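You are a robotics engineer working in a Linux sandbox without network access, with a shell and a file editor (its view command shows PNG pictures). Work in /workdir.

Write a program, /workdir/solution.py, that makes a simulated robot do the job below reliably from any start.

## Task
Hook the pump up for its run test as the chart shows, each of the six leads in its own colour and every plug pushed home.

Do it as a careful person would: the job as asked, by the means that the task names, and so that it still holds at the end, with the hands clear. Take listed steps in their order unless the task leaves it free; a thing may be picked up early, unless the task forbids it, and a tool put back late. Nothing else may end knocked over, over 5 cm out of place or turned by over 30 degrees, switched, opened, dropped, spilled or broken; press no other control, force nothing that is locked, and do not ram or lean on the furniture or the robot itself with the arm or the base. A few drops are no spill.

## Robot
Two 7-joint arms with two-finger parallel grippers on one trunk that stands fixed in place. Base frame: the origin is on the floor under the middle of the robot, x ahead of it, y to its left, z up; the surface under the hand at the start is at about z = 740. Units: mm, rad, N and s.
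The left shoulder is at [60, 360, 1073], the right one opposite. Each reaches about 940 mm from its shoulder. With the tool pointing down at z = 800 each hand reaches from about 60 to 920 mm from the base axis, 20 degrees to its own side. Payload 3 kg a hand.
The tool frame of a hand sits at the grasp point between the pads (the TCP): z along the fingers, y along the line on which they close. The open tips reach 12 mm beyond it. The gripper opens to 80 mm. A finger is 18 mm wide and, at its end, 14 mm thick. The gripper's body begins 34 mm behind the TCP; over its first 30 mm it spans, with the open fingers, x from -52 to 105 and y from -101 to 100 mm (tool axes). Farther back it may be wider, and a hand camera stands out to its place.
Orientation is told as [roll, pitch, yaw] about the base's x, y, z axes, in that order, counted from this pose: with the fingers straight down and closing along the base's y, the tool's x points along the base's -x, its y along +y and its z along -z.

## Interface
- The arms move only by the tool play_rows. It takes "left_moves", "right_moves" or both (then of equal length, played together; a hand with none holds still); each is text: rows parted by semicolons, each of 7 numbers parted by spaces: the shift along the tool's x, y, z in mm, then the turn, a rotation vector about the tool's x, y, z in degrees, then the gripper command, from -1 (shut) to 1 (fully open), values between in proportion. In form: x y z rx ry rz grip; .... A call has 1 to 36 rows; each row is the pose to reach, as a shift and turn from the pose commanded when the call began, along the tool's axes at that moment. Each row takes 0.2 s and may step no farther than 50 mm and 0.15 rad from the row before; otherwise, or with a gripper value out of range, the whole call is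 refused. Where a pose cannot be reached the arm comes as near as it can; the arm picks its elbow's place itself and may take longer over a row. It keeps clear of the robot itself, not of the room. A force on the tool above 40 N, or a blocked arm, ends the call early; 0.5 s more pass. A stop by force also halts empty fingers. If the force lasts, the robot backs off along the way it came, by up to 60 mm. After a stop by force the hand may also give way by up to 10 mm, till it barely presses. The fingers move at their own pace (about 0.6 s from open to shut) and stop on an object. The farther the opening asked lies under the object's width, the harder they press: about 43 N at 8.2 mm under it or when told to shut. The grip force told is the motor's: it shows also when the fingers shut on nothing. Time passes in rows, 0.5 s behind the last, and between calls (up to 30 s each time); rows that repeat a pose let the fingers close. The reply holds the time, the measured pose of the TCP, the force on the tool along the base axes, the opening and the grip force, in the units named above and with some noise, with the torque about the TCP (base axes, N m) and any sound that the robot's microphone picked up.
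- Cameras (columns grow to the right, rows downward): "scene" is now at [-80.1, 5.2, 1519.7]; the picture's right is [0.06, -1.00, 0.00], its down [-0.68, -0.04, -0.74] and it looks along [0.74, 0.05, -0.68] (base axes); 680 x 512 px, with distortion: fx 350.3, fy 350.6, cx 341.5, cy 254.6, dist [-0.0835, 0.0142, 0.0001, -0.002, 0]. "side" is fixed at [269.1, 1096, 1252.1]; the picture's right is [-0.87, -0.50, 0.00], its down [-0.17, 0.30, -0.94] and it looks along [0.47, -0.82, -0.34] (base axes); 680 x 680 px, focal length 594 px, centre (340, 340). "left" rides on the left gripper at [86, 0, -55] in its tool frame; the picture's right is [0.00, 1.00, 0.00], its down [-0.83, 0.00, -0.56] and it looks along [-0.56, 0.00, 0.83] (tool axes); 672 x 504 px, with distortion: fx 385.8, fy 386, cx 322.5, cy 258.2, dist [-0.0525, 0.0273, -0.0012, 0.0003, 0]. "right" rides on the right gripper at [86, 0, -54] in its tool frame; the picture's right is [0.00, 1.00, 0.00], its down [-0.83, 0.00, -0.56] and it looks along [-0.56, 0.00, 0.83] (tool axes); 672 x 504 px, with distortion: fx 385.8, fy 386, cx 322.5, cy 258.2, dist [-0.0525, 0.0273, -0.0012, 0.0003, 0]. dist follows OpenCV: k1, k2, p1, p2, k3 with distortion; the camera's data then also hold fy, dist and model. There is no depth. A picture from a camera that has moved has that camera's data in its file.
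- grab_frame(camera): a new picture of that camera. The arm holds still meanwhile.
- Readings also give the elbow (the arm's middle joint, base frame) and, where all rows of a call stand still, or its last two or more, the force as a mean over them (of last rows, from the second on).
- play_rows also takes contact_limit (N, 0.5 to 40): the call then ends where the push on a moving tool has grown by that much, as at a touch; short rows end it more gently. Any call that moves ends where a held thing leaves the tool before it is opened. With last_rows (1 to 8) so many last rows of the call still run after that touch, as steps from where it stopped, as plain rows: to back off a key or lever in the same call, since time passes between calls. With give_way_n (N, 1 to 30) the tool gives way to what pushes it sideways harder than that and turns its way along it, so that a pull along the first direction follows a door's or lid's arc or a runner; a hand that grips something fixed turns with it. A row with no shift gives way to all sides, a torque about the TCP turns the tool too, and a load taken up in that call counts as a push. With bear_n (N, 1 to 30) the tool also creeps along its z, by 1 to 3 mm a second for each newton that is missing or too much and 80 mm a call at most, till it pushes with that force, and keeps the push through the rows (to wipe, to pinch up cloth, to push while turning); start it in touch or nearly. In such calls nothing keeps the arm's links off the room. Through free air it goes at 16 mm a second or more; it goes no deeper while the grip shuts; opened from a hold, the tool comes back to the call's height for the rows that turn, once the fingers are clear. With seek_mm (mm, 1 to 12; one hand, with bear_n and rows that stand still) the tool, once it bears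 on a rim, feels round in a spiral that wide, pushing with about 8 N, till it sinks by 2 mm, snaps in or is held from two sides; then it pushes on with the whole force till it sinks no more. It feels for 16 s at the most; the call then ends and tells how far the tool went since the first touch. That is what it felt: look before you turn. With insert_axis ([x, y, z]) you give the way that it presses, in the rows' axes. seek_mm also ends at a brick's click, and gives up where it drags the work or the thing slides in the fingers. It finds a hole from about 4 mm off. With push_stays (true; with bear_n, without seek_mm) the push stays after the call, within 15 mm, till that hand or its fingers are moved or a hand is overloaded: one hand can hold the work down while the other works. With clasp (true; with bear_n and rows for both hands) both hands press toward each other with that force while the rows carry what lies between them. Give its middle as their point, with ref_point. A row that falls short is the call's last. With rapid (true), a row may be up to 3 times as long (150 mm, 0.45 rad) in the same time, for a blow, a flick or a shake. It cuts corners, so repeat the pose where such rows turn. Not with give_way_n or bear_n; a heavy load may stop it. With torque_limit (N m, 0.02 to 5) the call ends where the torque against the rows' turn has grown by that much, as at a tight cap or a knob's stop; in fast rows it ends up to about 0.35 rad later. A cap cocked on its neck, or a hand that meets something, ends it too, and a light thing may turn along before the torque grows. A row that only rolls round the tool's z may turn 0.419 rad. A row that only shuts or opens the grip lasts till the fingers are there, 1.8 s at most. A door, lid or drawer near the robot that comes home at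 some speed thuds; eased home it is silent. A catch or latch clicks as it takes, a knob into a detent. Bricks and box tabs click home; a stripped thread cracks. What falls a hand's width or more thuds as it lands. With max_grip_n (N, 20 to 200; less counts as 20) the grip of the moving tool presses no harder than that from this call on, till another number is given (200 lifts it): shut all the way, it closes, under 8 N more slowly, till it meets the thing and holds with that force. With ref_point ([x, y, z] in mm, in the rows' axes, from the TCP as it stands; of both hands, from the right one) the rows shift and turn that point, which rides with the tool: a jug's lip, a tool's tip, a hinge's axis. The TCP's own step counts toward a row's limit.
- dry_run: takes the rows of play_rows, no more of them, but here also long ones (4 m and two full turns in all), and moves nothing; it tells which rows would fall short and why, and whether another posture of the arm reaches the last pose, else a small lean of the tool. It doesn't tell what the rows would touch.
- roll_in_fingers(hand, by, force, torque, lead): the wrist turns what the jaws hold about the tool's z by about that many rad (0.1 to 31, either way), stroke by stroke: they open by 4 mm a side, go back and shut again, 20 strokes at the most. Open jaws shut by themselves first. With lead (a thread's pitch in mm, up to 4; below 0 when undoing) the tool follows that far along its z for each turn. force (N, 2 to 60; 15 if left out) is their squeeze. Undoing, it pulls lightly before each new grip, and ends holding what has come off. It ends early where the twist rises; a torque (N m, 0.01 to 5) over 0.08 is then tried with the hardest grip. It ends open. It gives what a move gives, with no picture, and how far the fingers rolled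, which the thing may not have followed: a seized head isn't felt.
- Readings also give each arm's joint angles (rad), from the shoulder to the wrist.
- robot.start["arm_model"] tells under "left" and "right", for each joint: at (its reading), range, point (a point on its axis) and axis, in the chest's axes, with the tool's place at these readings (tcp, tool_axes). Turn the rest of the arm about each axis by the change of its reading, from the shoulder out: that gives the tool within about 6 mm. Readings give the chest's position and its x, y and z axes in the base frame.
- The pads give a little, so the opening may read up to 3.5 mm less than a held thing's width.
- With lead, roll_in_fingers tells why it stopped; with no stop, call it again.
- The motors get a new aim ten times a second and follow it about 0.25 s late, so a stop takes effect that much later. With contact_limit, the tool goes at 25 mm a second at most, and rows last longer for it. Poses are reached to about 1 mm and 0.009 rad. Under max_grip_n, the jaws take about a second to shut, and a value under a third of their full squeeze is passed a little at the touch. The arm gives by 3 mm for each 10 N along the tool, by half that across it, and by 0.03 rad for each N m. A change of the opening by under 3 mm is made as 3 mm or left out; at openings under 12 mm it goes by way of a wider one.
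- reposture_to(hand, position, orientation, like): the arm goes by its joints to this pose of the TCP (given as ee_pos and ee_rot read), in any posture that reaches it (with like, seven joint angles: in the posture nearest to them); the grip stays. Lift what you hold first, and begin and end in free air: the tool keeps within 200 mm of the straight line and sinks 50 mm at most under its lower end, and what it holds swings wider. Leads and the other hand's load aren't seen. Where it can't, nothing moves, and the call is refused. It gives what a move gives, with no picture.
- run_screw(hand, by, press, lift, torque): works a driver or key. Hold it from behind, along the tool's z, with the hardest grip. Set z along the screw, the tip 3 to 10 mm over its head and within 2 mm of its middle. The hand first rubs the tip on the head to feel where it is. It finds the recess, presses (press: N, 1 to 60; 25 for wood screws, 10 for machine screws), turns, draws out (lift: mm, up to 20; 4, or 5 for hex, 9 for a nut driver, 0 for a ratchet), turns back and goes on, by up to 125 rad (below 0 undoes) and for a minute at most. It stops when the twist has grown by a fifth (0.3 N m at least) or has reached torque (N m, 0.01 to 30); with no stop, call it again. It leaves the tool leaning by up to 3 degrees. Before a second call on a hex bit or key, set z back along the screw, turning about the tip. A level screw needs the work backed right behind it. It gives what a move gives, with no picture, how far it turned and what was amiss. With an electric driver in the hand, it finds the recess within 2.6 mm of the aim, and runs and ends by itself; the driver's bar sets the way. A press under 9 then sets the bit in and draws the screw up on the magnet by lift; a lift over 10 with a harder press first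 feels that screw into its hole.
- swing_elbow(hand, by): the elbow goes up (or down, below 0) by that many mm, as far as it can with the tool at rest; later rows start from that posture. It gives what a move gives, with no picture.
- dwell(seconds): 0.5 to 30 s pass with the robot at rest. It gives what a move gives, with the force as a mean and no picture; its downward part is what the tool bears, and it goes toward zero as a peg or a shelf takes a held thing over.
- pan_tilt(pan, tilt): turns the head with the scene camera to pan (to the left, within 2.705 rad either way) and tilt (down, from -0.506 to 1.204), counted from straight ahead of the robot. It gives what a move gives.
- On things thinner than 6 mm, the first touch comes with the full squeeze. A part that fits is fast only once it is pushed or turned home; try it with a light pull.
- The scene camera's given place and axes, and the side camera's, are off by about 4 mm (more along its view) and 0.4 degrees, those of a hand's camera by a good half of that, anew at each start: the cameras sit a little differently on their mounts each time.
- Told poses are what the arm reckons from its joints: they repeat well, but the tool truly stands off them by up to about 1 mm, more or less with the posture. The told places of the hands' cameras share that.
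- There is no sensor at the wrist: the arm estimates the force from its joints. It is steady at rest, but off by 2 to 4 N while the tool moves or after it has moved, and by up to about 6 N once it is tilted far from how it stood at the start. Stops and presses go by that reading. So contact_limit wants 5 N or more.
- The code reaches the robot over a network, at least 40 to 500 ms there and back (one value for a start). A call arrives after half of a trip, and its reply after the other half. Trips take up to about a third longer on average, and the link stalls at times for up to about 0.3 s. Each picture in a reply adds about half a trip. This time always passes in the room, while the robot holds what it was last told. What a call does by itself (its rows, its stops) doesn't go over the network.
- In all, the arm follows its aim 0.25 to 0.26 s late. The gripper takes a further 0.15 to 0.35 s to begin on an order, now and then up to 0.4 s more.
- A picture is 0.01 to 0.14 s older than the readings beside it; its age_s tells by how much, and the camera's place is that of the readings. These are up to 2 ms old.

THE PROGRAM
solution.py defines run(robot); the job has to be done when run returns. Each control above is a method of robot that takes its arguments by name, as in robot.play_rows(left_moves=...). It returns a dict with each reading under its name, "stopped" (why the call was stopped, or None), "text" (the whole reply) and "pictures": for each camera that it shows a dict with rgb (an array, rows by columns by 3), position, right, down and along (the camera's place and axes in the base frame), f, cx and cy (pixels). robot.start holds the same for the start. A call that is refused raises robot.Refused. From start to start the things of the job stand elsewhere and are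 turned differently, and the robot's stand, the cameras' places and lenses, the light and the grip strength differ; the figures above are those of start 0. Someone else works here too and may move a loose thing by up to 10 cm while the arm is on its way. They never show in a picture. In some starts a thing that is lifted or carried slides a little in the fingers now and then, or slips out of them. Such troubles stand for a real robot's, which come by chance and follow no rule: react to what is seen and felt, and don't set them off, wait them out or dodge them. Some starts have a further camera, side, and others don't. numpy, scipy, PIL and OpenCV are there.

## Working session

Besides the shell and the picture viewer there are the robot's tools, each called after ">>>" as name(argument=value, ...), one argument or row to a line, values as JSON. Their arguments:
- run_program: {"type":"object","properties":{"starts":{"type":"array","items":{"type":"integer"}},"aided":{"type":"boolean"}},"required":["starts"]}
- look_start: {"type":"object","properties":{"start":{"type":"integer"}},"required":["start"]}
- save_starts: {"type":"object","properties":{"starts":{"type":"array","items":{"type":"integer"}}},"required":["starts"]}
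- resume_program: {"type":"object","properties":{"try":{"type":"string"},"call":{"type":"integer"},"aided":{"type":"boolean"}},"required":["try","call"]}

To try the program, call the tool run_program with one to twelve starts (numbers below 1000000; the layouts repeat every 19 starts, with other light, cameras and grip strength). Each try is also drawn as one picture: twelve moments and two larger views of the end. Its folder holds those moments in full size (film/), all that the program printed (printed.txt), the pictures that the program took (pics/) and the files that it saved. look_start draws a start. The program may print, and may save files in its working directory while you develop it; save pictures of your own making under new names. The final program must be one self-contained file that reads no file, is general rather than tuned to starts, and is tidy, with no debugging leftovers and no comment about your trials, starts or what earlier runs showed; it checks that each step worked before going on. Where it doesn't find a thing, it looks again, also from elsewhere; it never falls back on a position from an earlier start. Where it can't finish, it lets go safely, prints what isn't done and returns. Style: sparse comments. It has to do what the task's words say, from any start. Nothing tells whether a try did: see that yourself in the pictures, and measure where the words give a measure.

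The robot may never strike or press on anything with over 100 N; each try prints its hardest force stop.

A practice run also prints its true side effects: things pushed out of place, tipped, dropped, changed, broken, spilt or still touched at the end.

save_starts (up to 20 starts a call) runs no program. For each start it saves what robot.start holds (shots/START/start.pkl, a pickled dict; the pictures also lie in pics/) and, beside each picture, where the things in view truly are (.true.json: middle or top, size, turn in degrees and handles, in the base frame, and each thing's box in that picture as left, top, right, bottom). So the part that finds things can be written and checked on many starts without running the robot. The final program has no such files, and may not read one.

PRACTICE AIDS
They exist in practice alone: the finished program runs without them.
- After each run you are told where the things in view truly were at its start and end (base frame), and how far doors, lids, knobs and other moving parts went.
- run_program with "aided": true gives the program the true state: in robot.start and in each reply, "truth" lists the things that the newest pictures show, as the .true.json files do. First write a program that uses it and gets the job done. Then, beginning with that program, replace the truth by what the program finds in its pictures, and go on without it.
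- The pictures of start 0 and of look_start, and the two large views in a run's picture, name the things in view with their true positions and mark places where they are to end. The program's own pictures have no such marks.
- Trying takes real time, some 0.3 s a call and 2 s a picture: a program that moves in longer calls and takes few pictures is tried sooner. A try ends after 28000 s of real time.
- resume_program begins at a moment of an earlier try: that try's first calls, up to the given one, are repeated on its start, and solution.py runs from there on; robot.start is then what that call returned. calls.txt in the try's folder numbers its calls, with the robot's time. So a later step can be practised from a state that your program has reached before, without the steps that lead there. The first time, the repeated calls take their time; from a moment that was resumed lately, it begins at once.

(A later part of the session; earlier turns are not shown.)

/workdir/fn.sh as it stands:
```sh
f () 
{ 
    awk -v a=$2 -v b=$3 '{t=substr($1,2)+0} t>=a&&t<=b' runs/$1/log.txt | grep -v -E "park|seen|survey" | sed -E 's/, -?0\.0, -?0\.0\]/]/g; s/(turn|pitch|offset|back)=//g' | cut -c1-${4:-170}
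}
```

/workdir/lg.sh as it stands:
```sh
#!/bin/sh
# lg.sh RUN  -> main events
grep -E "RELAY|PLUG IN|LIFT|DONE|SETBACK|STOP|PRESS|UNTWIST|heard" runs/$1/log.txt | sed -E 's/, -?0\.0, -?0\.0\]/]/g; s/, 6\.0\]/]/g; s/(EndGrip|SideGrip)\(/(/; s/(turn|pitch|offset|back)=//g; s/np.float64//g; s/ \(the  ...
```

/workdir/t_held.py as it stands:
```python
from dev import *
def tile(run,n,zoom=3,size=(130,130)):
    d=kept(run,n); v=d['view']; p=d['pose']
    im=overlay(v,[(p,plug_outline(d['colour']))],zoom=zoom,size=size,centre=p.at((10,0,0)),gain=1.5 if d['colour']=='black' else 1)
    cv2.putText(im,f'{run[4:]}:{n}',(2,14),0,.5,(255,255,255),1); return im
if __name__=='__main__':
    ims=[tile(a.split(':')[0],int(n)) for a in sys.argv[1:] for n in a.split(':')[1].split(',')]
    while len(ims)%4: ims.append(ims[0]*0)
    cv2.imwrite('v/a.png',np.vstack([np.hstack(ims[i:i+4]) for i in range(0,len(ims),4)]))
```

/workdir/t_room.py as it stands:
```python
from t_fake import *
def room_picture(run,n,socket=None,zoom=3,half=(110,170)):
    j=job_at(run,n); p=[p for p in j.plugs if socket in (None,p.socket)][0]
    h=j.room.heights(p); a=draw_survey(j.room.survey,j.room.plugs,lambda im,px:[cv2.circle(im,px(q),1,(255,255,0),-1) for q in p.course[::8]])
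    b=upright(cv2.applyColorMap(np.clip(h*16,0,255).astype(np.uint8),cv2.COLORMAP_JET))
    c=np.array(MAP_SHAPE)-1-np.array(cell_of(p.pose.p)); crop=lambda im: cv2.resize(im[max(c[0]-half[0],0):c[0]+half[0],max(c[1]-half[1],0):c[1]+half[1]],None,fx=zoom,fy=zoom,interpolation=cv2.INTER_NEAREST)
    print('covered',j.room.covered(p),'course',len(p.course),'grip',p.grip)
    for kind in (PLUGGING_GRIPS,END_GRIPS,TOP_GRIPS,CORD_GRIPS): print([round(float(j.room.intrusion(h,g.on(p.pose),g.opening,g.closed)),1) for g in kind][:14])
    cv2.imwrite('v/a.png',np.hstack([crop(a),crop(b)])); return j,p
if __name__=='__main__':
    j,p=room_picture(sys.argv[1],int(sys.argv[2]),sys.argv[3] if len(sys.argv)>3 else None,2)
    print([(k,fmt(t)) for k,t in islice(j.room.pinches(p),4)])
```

```bash
cd /workdir && ./lg.sh 016_start11 130; . ./fn.sh; grep -n "pump Z2" runs/016_start11/log.txt | cut -c1-60 | head
```

```text
[8s c14] RELAY white left [-87.2, 322.0][86.2] to [-149.0, 312.0][84.0] (-90, 30, 4)
[32s c32] RELAY red left [-54.6, 206.6][91.1] to [-119.0, 228.0][84.0] (-90, 30, 4)
[57s c52] RELAY blue left [-45.2, 412.3][91.6] to [-119.0, 408.0][84.0] (-90, 30, 4)
[82s c71] RELAY red right [-41.4, -307.7][-83.7] to [-161.0, -312.0][-84.0] (90, 30, 4)
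[108s c89] RELAY blue right [-29.2, -126.9][-88.2] to [-143.0, -96.0][-84.0] (90, 30, 4)
[136s c108] RELAY black left [-38.0, 64.0][48.0] to [-137.0, 60.0][84.0] (-78, 35.3, -5)
[154s c116] SETBACK the fingers didn't close on the plug
[163s c126] LIFT black right pinch [-101.2, -249.2, 14.3][133.3, -20.0, 180.0] 185 of 506 + 0 to [-137.0, 60.0][84.0] via [-101.2,
[233s c147] RELAY blue left [-96.1, 302.1][86.6] to [-119.0, 252.0][84.0] (180, 22, -7)
[265s c168] RELAY red left [-94.1, 86.1][102.8] to [-137.0, 60.0][84.0] (-90, 30, 4)
[278s c175]    STOP stopped in row 6 (left hand): the held thing left the tool
[280s c175] SETBACK stopped in row 6 (left hand): the held thing left the tool
[298s c190] LIFT red left pinch [-70.8, 15.0, 14.3][129.4, -20.0, 180.0] 435 of 491 + 0 to [-137.0, 60.0][84.0] via [-70.8, 15.0, 
[314s c197] SETBACK the fingers didn't close on the cord
[333s c208] PLUG IN black tester COM left [-162.6, -116.6][68.4] (0, 33, 11) crowded
[371s c227] DONE tester COM True
[378s c234] PLUG IN blue tester N left [-121.6, 246.4][76.2] (0, 33, 11) 
[409s c251] DONE tester N True
[412s c257] RELAY red left [-97.9, 92.9][107.6] to [-119.0, 228.0][84.0] (-90, 30, 4)
[426s c265]    STOP stopped in row 4 (left hand): the held thing left the tool
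[428s c265] SETBACK stopped in row 4 (left hand): the held thing left the tool
[442s c275] RELAY red left [-98.3, 95.9][110.5] to [-119.0, 228.0][84.0] (-90, 30, 4)
[460s c282] SETBACK the fingers didn't close on the plug
[469s c290] RELAY red left [-94.1, 89.3][111.7] to [-119.0, 228.0][84.0] (-90, 30, 4)
[487s c297] SETBACK the fingers didn't close on the plug
[496s c303] PLUG IN black pump Z2 right [-28.8, -124.8][6.9] (0, 29, 8) crowded
[579s c359] SETBACK the plug sat badly in the fingers
[586s c370] LIFT red right pinch [-68.9, -118.4, 14.3][-168.0, -20.0, -180.0] 281 of 372 + 0 to [-143.0, 72.0][84.0] via [-68.9, -
[594s c373] SETBACK the cord isn't where it was seen
[604s c381] PLUG IN green tester PE left [-183.5, 356.6][91.7] (0, 33, 11) 
[641s c399] DONE tester PE True
[648s c406] PLUG IN green pump PE right [-181.8, -185.2][-89.1] (0, 26, 8) 
[691s c433] DONE pump PE True
[694s c439] RELAY red right [-79.0, -12.2][102.1] to [-161.0, 108.0][84.0] (-90, 30, 4)
[726s c459] PLUG IN blue pump U2 right [-131.6, -144.8][-118.1] (0, 29, 8) crowded
[735s c462] SETBACK the plug isn't where it was seen
[748s c470] PLUG IN red tester L left [-158.5, 112.4][97.3] (0, 33, 11) 
[780s c487] DONE tester L True
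[782s c491] PLUG IN black pump Z2 right [-96.1, 38.5][0.4] (0, 29, 8) crowded
[821s c512] DONE pump Z2 True
[824s c521] RELAY blue right [-101.6, -111.3][-175.2] to [-179.0, -120.0][-84.0] (-102, 30, 4)
[834s c525] SETBACK the plug isn't where it was seen
[842s c535] RELAY blue right [-101.6, -111.4][-174.9] to [-179.0, -120.0][-84.0] (180, 0, 0)
[876s c554] PLUG IN white capacitor C2 left [-147.9, 313.3][77.5] (0, 29, 8) 
[912s c573] DONE capacitor C2 True
[915s c577] PLUG IN white pump Z1 right [-142.7, -221.1][-93.5] (0, 29, 8) 
[948s c595] DONE pump Z1 True
[952s c599] PLUG IN red pump U1 right [-183.7, -214.8][-99.4] (0, 26, 8) 
[986s c617] DONE pump U1 True
[989s c621] PLUG IN blue pump U2 left [-178.6, -121.5][-129.3] (0, 29, 8) 
[1026s c639] DONE pump U2 True
[1030s c643] PLUG IN yellow capacitor C1 right [-205.7, -280.5][-87.1] (0, 29, 8) 
[1065s c661] DONE capacitor C1 True
[1068s c665] PLUG IN yellow tester AUX left [-211.8, 261.9][92.5] (0, 33, 11) 
[1100s c682] DONE tester AUX True
[1128s c703] PRESS tester COM 15.50
[1144s c714] PRESS pump Z2 15.50
[1191s c746] PRESS tester COM 15.50
[1208s c757] PRESS pump Z2 15.50
104:[496s c303] PLUG IN black pump Z2 right [-28.8, -124.8, 
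190:[782s c491] PLUG IN black pump Z2 right [-96.1, 38.5, 6.
201:[821s c512] DONE pump Z2 True
291:[1125s c701]   look pump Z2 17.90 0.37 True
299:[1144s c714] PRESS pump Z2 15.50
316:[1189s c744]   look pump Z2 17.99 0.38 True
324:[1208s c757] PRESS pump Z2 15.50
341:[1252s c787]   look pump Z2 18.20 0.38 True
```

```bash
cd /workdir && . ./fn.sh; f 016_start11 496 580 150; f 016_start11 726 736 150; f 016_start11 824 835 150;  f 016_start0 679 714 150
```

```text
[496s c303] PLUG IN black pump Z2 right [-28.8, -124.8, 6.0][6.9] SideGrip(0, 29, 8) crowded
[504s c307] close 37 [-29.0, -125.5, 6.3][8.0, 2.0, 2.0] 0.55 [-0.3, -0.7, 0.3]
[511s c311] took SideGrip(0, 29, 8) rest 2.25 z 2.25 gap 12.30 above
[515s c313] mouth [-0.0, -0.2, -1.6] 1.00 F [1.1, 0.1, -0.8]
[515s c313] held 38 [-91.2, -169.4, 51.2][-0.1, -3.3, 4.6] 0.48 gap 12.20 
[518s c316] held 39 [-38.0, -227.6, 48.5][-0.1, -6.8, 5.2] 0.39 gap 12.20 
[520s c317] tip [-3.9, 0.5, -0.0] allowed 23.06 pitch 27.27
[522s c318] push 10.50 9 -> 1.83 F 0.50 snap False
[524s c319] bear 9 {} -> 2.06 F 7.10 [-8.3, 0.9, -1.0] snap False
[526s c322] held 40 [-35.3, -226.2, 49.5][0.3, -3.9, 0.8] 0.30 gap 12.20 
[528s c323] tip [-1.3, -0.6, 1.1] allowed 23.06 pitch 27.33
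[529s c324] push 10.50 9 -> 2.24 F 1.00 snap False
[532s c325] bear 9 {} -> 2.49 F 10.50 [-10.4, 0.8, -1.7] snap False
[534s c328] held 41 [-35.1, -226.0, 47.7][0.1, 0.4, 6.5] 0.27 gap 12.00 
[535s c329] tip [-0.7, -0.3, 0.6] allowed 23.06 pitch 27.62
[537s c330] push 10.50 9 -> 2.08 F 0.20 snap False
[540s c331] bear 9 {} -> 2.34 F 11.70 [-11.1, 2.1, -0.8] snap False
[543s c335] held 42 [-38.4, -225.5, 49.3][0.3, 0.8, -1.6] 0.39 gap 11.80 
[544s c336] tip [-3.4, -0.1, -0.2] allowed 23.06 pitch 26.99
[546s c337] push 10.50 9 -> 2.57 F 0.90 snap False
[549s c338] bear 9 {} -> 2.88 F 10.40 [-10.3, 1.1, -0.2] snap False
[552s c342] held 43 [-37.9, -224.5, 48.8][0.1, 0.1, 29.5] 0.16 gap 11.20 
[553s c343] tip [-3.1, 0.1, -0.2] allowed 23.06 pitch 27.27
[555s c344] push 10.50 9 -> 2.91 F 0.80 snap False
[558s c345] bear 9 {} -> 3.13 F 12.10 [-11.5, -0.2, -0.8] snap False
[560s c348] held 44 [-36.3, -228.3, 50.4][-0.1, 0.3, 30.3] 0.24 gap 11.20 
[562s c349] tip [-0.9, -0.0, 0.4] allowed 23.06 pitch 27.62
[564s c350] push 10.50 9 -> 2.87 F -0.10 snap False
[566s c351] bear 9 {} -> 2.99 F 7.70 [-7.9, 0.4, -1.7] snap False
[579s c359] SETBACK the plug sat badly in the fingers
[726s c459] PLUG IN blue pump U2 right [-131.6, -144.8, 6.0][-118.1] SideGrip(0, 29, 8) crowded
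[735s c462] close 59 [-129.6, -143.2, 6.5][-125.3, -1.5, 31.2] 0.29 [-2.4, 1.0, 0.5]
[824s c521] RELAY blue right [-101.6, -111.3, 6.0][-175.2] to [-179.0, -120.0, 6.0][-84.0] EndGrip(-102, 30, 4)
[834s c525] close 69 [-102.8, -107.8, 6.3][-165.2, -10.1, -7.9] 0.44 [0.9, -3.6, 0.3]
[679s c379] PLUG IN white capacitor C2 left [-144.0, 297.6, 6.0][34.0] SideGrip(0, 29, 8) 
[688s c383] close 55 [-146.0, 296.3, 8.0][34.0, -3.1, -0.7] 1.00 [-2.4, 0.1, 2.0]
[695s c386] took SideGrip(0, 29, 8) rest 0.21 z 0.21 gap 12.50 
[700s c388] mouth [-0.0, -1.0, 0.1] 1.00 F [1.3, 2.3, 1.0]
[700s c388] held 56 [-92.8, 37.4, 58.2][-0.2, 9.1, -1.8] 0.40 gap 12.50 
[714s c394] SETBACK the plug sat badly in the fingers
```

```bash
cd /workdir && python3 t_held.py 016_start11:37,38,39,40,41,59,69 016_start0:56
```

```text
(no output)
```

View /workdir/v/a.png

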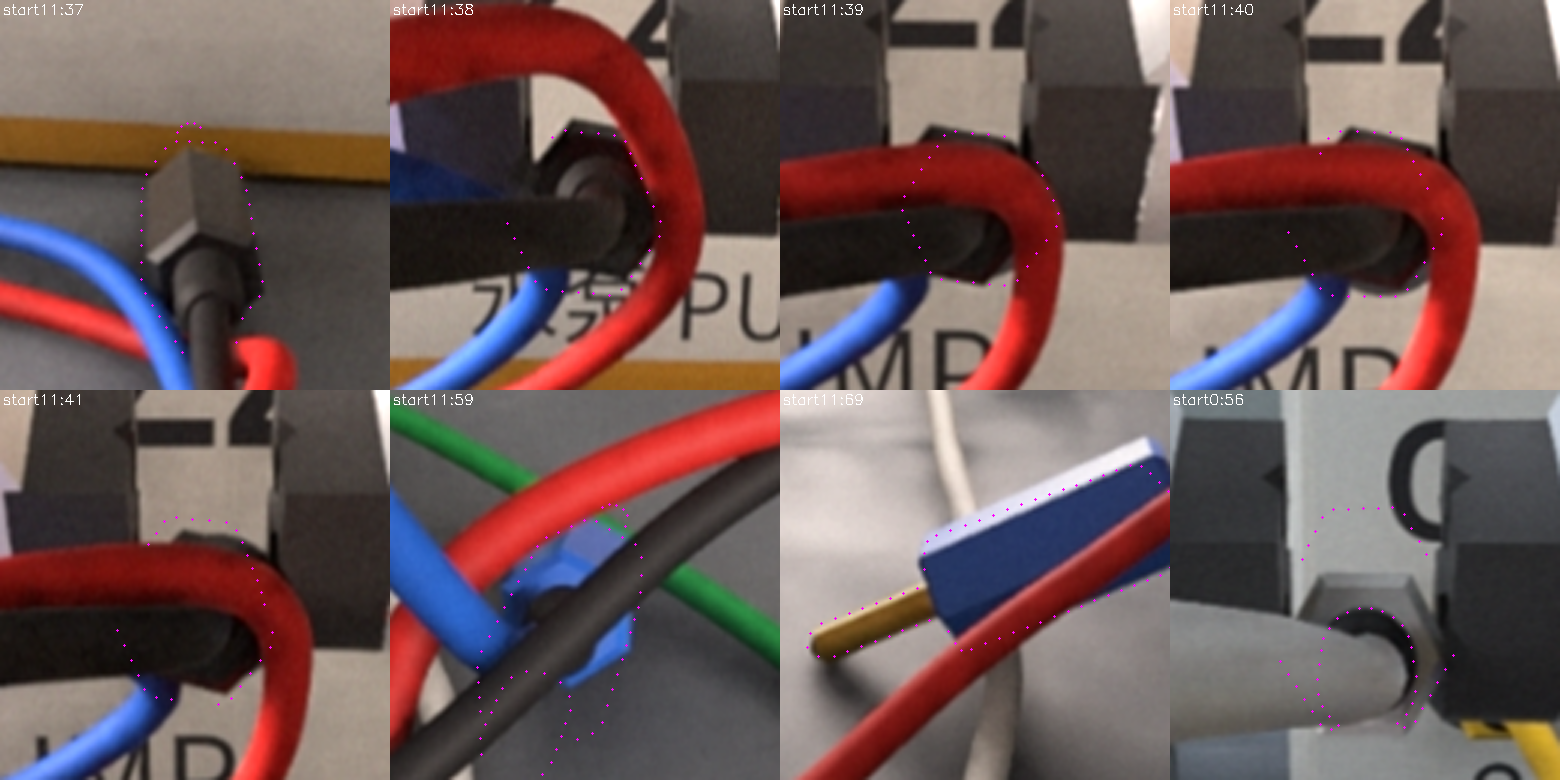

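```bash
cd /workdir && . ./fn.sh; f 016_start0 146 181 150; f 016_start0 601 622 200; f 016_start11 298 315 200; cat t_full.py | head -20; python3 t_full.py 016_start0:55 016_start11:37
```

```text
[146s c97] RELAY blue right [-16.9, -184.0, 6.0][-75.5] to [-216.0, -216.0, 6.0][-84.0] EndGrip(90, 34, -3)
[155s c100] close 11 [-19.9, -184.4, 8.0][-74.3, -1.3, -6.9] 0.91 [-0.4, -3.0, 2.0]
[163s c103] took EndGrip(90, 34, -3) rest -2.77 z -2.47 gap 26.90 
[171s c107] SETBACK a hand fell short of its aim
[180s c113] PLUG IN red pump U1 right [-116.7, -372.8, 6.0][-87.2] SideGrip(0, 29, 8) 
[601s c342] LIFT blue right pinch [-149.3, -62.7, 14.3][-46.0, -20.0, 180.0] 149 of 525 + 0.00 to [-156.0, 252.0, 6.0][84.0] via [-75.4, -123.1, 173.3][-46.0, -20.0, 180.0] [-70.6, -61.0, 142.5][-66.0
[613s c345] cord 49 0.50 14
[621s c349] pinched 4.29 0.50
[621s c349] SETBACK the fingers didn't close on the cord
[298s c190] LIFT red left pinch [-70.8, 15.0, 14.3][129.4, -20.0, 180.0] 435 of 491 + 0 to [-137.0, 60.0, 6.0][84.0] via [-70.8, 15.0, 127.3][129.4, -20.0, 180.0] [-141.7, 15.2, 119.0][114.0, -20.0, -
[307s c193] cord 21 1.02 0
[314s c197] pinched 6.13 0.00
[314s c197] SETBACK the fingers didn't close on the cord
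from dev import *
ims=[]
for a in sys.argv[1:]:
    run=a.split(':')[0]
    for n in a.split(':')[1].split(','):
        d=kept(run,int(n)); v=d['view'] if 'view' in d else d['views'][0]
        im=upright(bgr(v.rgb)); cv2.putText(im,f'{run[4:]}:{n}',(2,24),0,.8,(255,0,255),2); ims.append(cv2.resize(im,None,fx=.75,fy=.75,interpolation=cv2.INTER_AREA))
while len(ims)%3: ims.append(ims[0]*0)
cv2.imwrite('v/a.png',np.vstack([np.hstack(ims[i:i+3]) for i in range(0,len(ims),3)]))
```

View /workdir/v/a.png

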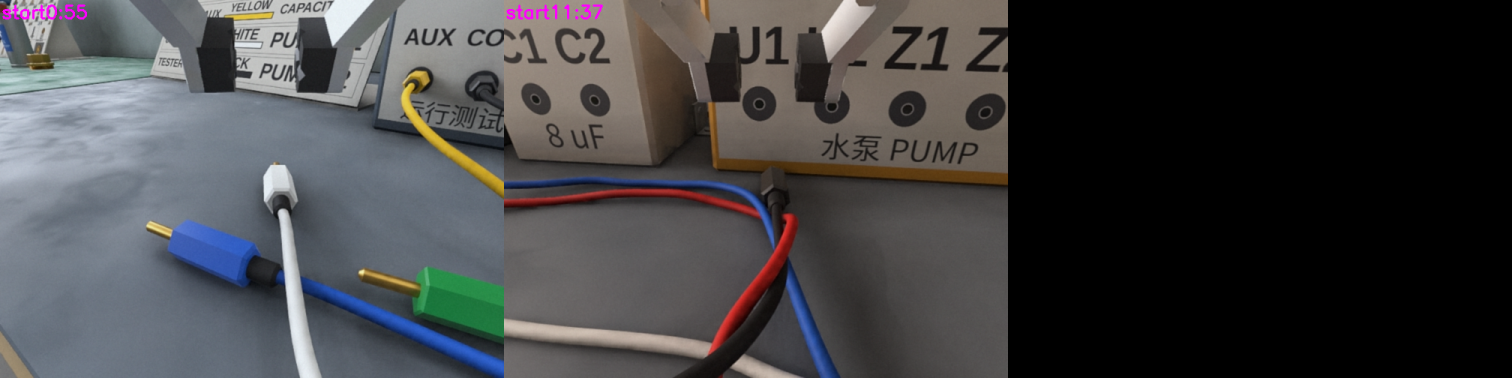

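```bash
cd /workdir && cat > t_tilt.py <<'E'
import re,sys,glob
for f in sorted(sum((glob.glob(f'runs/{a}_*/log.txt') for a in sys.argv[1:]),[])):
    print(f); cur=None
    for l in open(f):
        m=re.search(r'PLUG IN (\w+) (\w+ \w+) (\w+) \[([-\d.]+), ([-\d.]+).*?\]\[([-\d.]+).*pitch=(\d+), back=(\d+)\) ?(\w*)',l)
        if m:
            if cur: print(cur)
            cur=f'  {m[1]:6} {m[2][:3]} {m[2].split()[1]:3} y{float(m[5]):5.0f} h{float(m[6]):5.0f} p{m[7]} b{m[8]:2} {m[9][:2]:2}'; n=0
        if not cur: continue
        m=re.search(r'took .* rest ([-\d.]+) z ([-\d.]+) gap ([\d.]+)',l)
        if m and ' z' not in cur: cur+=f' z{float(m[2]):4.1f} g{float(m[3]):.1f} |'
        m=re.search(r'held \d+ \[.*?\]\[([-\d.]+), ([-\d.]+), ([-\d.]+)\] ([\d.]+) gap ([\d.]+)',l)
        if m and n<2: cur+=f' {float(m[2]):5.1f}({float(m[4]):.1f},g{float(m[5]):.1f})'; n+=1
        if 'SETBACK' in l or 'DONE' in l: print(cur, 'X' if 'SETBACK' in l else ''); cur=None
E
python3 t_tilt.py 016
```

```text
runs/016_start0/log.txt
  red    pum U1  y -373 h  -87 p29 b8     z 0.5 g12.3 |  -0.6(0.8,g12.3)   0.8(0.7,g12.3) 
  red    tes L   y  147 h   84 p33 b11 cr z 3.9 g11.1 |  -4.2(0.8,g11.1)  -1.1(0.7,g11.1) 
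  green  tes PE  y  390 h   90 p33 b11    z 0.4 g12.2 |   8.5(0.9,g12.2)   0.2(0.9,g12.2) X
  black  tes COM y  289 h   69 p33 b11 cr z 3.5 g12.3 |   2.2(0.5,g12.2)   0.8(0.7,g12.2) 
  black  pum Z2  y -230 h  -92 p29 b8     z 0.5 g12.5 |  -0.0(0.7,g12.5)  -0.0(0.6,g12.5) 
  yellow cap C1  y -309 h  -87 p29 b8     z 0.3 g12.5 |   0.1(0.8,g12.5)   0.3(0.8,g12.5) 
  yellow tes AUX y  230 h   94 p33 b11 cr z 4.2 g11.8 |   6.4(0.9,g11.8)   0.5(0.9,g11.8) 
  blue   pum U2  y -215 h -102 p29 b8     z 0.5 g12.3 |   0.2(0.8,g12.3)   0.5(0.8,g12.3) 
  green  pum PE  y -142 h  -92 p29 b8     z 0.6 g12.5 |   0.3(0.8,g12.5)  -0.0(0.8,g12.5) 
  white  cap C2  y  298 h   34 p29 b8     z 0.2 g12.5 |   9.1(0.4,g12.5) X
  white  pum Z1  y -145 h -103 p26 b8     z 4.2 g12.2 |   6.4(0.8,g12.2)   0.2(0.9,g12.2) 
  white  cap C2  y  289 h   68 p29 b8     z 0.1 g12.3 |  -1.1(0.5,g12.3)   0.3(0.7,g12.3) 
  blue   tes N   y  293 h   97 p33 b11    z 0.5 g12.3 |   0.4(0.7,g12.3)  -1.4(0.7,g12.3) 
  green  tes PE  y  212 h   98 p33 b11 cr z 3.6 g12.1 |   2.9(0.8,g12.1)  -0.1(0.8,g12.1) 
runs/016_start11/log.txt
  black  tes COM y -117 h   68 p33 b11 cr z 2.3 g11.0 |  -2.0(0.7,g11.0)  -0.1(0.7,g11.0) 
  blue   tes N   y  246 h   76 p33 b11    z-1.1 g12.3 |  -1.0(0.6,g12.3)   1.0(0.7,g12.3) 
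  black  pum Z2  y -125 h    7 p29 b8  cr z 2.2 g12.3 |  -3.3(0.5,g12.2)  -6.8(0.4,g12.2) X
  green  tes PE  y  357 h   92 p33 b11    z-1.2 g12.3 |  -0.8(0.6,g12.3)   0.7(0.6,g12.3) 
  green  pum PE  y -185 h  -89 p26 b8     z 2.3 g12.3 |   5.9(1.0,g12.3)   0.5(1.0,g12.3) 
  blue   pum U2  y -145 h -118 p29 b8  cr X
  red    tes L   y  112 h   97 p33 b11    z-1.0 g12.6 |  -3.4(0.7,g12.6)  -0.8(0.6,g12.6) 
  black  pum Z2  y   38 h    0 p29 b8  cr z 2.4 g12.6 |  -5.8(0.4,g12.6)  -3.9(0.4,g12.6) 
  white  cap C2  y  313 h   78 p29 b8     z-1.2 g12.3 |  -0.4(0.6,g12.3)   0.1(0.5,g12.3) 
  white  pum Z1  y -221 h  -94 p29 b8     z 2.3 g12.3 |   5.6(0.8,g12.3)   0.4(0.9,g12.3) 
  red    pum U1  y -215 h  -99 p26 b8     z-1.3 g12.5 |  -1.5(0.8,g12.5)   0.0(0.7,g12.5) 
  blue   pum U2  y -122 h -129 p29 b8     z-0.8 g12.3 |  -0.2(0.7,g12.3)   0.3(0.6,g12.3) 
  yellow cap C1  y -280 h  -87 p29 b8     z-1.5 g12.3 |  -0.1(0.8,g12.3)   0.1(0.7,g12.3) 
  yellow tes AUX y  262 h   92 p33 b11    z-1.4 g12.3 |   1.6(0.7,g12.2)   0.4(0.7,g12.2) 
runs/016_start18/log.txt
  black  pum Z2  y -366 h  -96 p29 b8     z-0.3 g12.5 |   0.1(0.8,g12.5)   0.1(0.7,g12.5) 
  black  tes COM y  166 h   82 p33 b11 cr z 3.2 g12.3 | X
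  red    tes L   y  -27 h   -4 p33 b11    z-0.2 g12.3 |  -1.7(0.7,g12.3)  -1.4(0.7,g12.3) 
  green  tes PE  y  363 h   88 p33 b11    z 0.0 g12.3 |   3.3(0.7,g10.8)   0.1(0.7,g10.8) 
  green  pum PE  y -180 h  -75 p29 b8  cr z 3.3 g12.5 |  -6.6(0.8,g12.3)   0.2(0.8,g12.3) 
  black  tes COM y  173 h   91 p33 b11    z 3.5 g12.3 |  -0.7(0.8,g12.3)  -0.5(0.8,g12.3) 
  red    pum U1  y -142 h  -12 p29 b8     z 0.6 g11.0 |   2.9(0.7,g11.0)   0.3(0.8,g11.0) 
  white  cap C2  y  416 h   84 p29 b8     z-0.3 g12.5 |  -0.7(0.6,g12.5)  -0.1(0.7,g12.3) 
  white  pum Z1  y  -63 h  -65 p29 b8     z-0.5 g12.7 | -12.1(0.5,g12.5)   5.5(0.7,g12.5) 
  blue   tes N   y  262 h   84 p33 b11    z 0.0 g12.3 |  -0.0(0.7,g12.3)   0.4(0.8,g12.3) 
  blue   pum U2  y -269 h -102 p29 b8     z 0.8 g12.3 |  -0.8(0.8,g12.3)  -0.1(0.8,g12.3) 
  yellow cap C1  y -289 h  -90 p29 b8     z-0.3 g12.5 |  -0.5(0.8,g12.5)   0.1(0.7,g12.5) 
  yellow tes AUX y  253 h   91 p33 b11    z 0.0 g12.3 |   1.7(0.8,g12.3)   1.1(0.8,g12.3) 
runs/016_start4/log.txt
  red    pum U1  y -388 h  -92 p29 b8     z 1.0 g12.3 |  -0.1(0.7,g12.3)   0.4(0.7,g12.3) 
  red    tes L   y  145 h   89 p33 b11    z 3.2 g12.2 |  -0.8(0.7,g11.8)   0.1(0.8,g11.8) 
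  black  pum Z2  y -317 h  -70 p29 b8     z 0.9 g12.5 |   0.4(0.8,g12.5)  -0.0(0.7,g12.5) 
  black  tes COM y  222 h   95 p33 b11    z 1.3 g12.2 |   0.7(0.8,g12.2)  -0.2(0.8,g12.2) 
  yellow cap C1  y -170 h   51 p29 b8     X
  white  cap C2  y  438 h   92 p29 b8     z 1.0 g12.4 |  -0.2(0.7,g12.3)  -0.1(0.7,g12.3) 
  green  tes PE  y  331 h   74 p33 b11    z 1.0 g12.2 |   0.0(0.7,g12.2)  -0.1(0.7,g12.2) 
  green  pum PE  y -194 h  -95 p29 b8     z 1.6 g12.3 |  -0.1(0.8,g12.3)   0.1(0.8,g12.3) 
  blue   tes N   y  349 h   94 p33 b11    z 1.1 g12.2 |  -0.2(0.7,g12.2)   0.4(0.7,g12.2) 
  blue   pum U2  y -184 h  -98 p29 b8     z 0.7 g12.4 |  -0.3(0.8,g12.4)   0.2(0.8,g12.4) 
  white  pum Z1  y -265 h  -92 p29 b8     z 0.9 g12.4 |  -0.1(0.7,g12.3)  -0.1(0.8,g12.3) 
```

```bash
cd /workdir && grep survey runs/016_start18/log.txt | head -5; python3 t_room.py 016_start18 8 "tester L" 2>&1 | cut -c1-300; cp v/a.png v/b.png; grep survey runs/016_start11/log.txt | head -8 | tr '\n' ' '; python3 t_room.py 016_start11 12 "tester COM" 2>&1 | cut -c1-300; python3 -c "
import cv2,numpy as np
a,b=cv2.imread('v/a.png'),cv2.imread('v/b.png'); w=min(a.shape[1],b.shape[1]); cv2.imwrite('v/a.png',np.vstack([b[:,:w],a[:,:w]]))"
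```

```text
[9s c9] survey 2 12 loose 0 in
[34s c27] survey 4 12 loose 0 in
[63s c50] survey 6 12 loose 0 in
[96s c69] survey 8 12 loose 0 in
[147s c87] survey 10 12 loose 0 in
covered True course 505 grip None
[97.4, 98.2]
[101.2, 0.0, 104.0, 0.0, 107.9, 0.0, 110.2, 0.0, 101.2, 78.2, 104.0, 0.0, 107.9, 0.0]
[106.0, 110.0, 105.2, 118.9, 110.0, 110.0, 108.2, 118.9, 84.0, 84.0, 99.6, 118.9, 110.0, 110.0]
[73.0, 79.0, 68.4, 114.9]
[(289, '[-75.0, -191.0, 14.0][-136.7, -20.0]'), (249, '[-84.0, -229.0, 14.0][-136.0, -20.0]'), (174, '[-107.0, -301.0, 14.0][99.5, -20.0]'), (134, '[-119.0, -339.0, 12.0][-104.3, -0.0]')]
[8s c9] survey 2 12 loose 0 in [32s c29] survey 4 12 loose 0 in [57s c47] survey 6 12 loose 0 in [82s c67] survey 8 12 loose 0 in [108s c86] survey 10 12 loose 0 in [136s c105] survey 12 12 loose 0 in [163s c121] survey 14 12 loose 0 in [233s c143] survey 16 11 loose 0 in covered False course 508 grip None
[72.1, 70.4]
[101.2, 97.2, 104.0, 84.4, 107.9, 86.7, 110.2, 88.2, 101.2, 101.2, 104.0, 104.0, 107.9, 107.9]
[87.5, 83.0, 68.4, 118.9, 87.5, 83.0, 68.4, 118.9, 83.5, 83.0, 68.4, 118.9, 87.5, 83.0]
[61.0, 83.0, 54.2, 118.9]
[(187, '[-102.0, -248.0, 14.0][133.0, -20.0]'), (147, '[-92.0, -287.0, 14.0][-107.3, -20.0]'), (147, '[-92.0, -287.0, 14.0][132.7, -20.0]'), (107, '[-84.0, -326.0, 12.0][-85.8, -0.0]')]
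```

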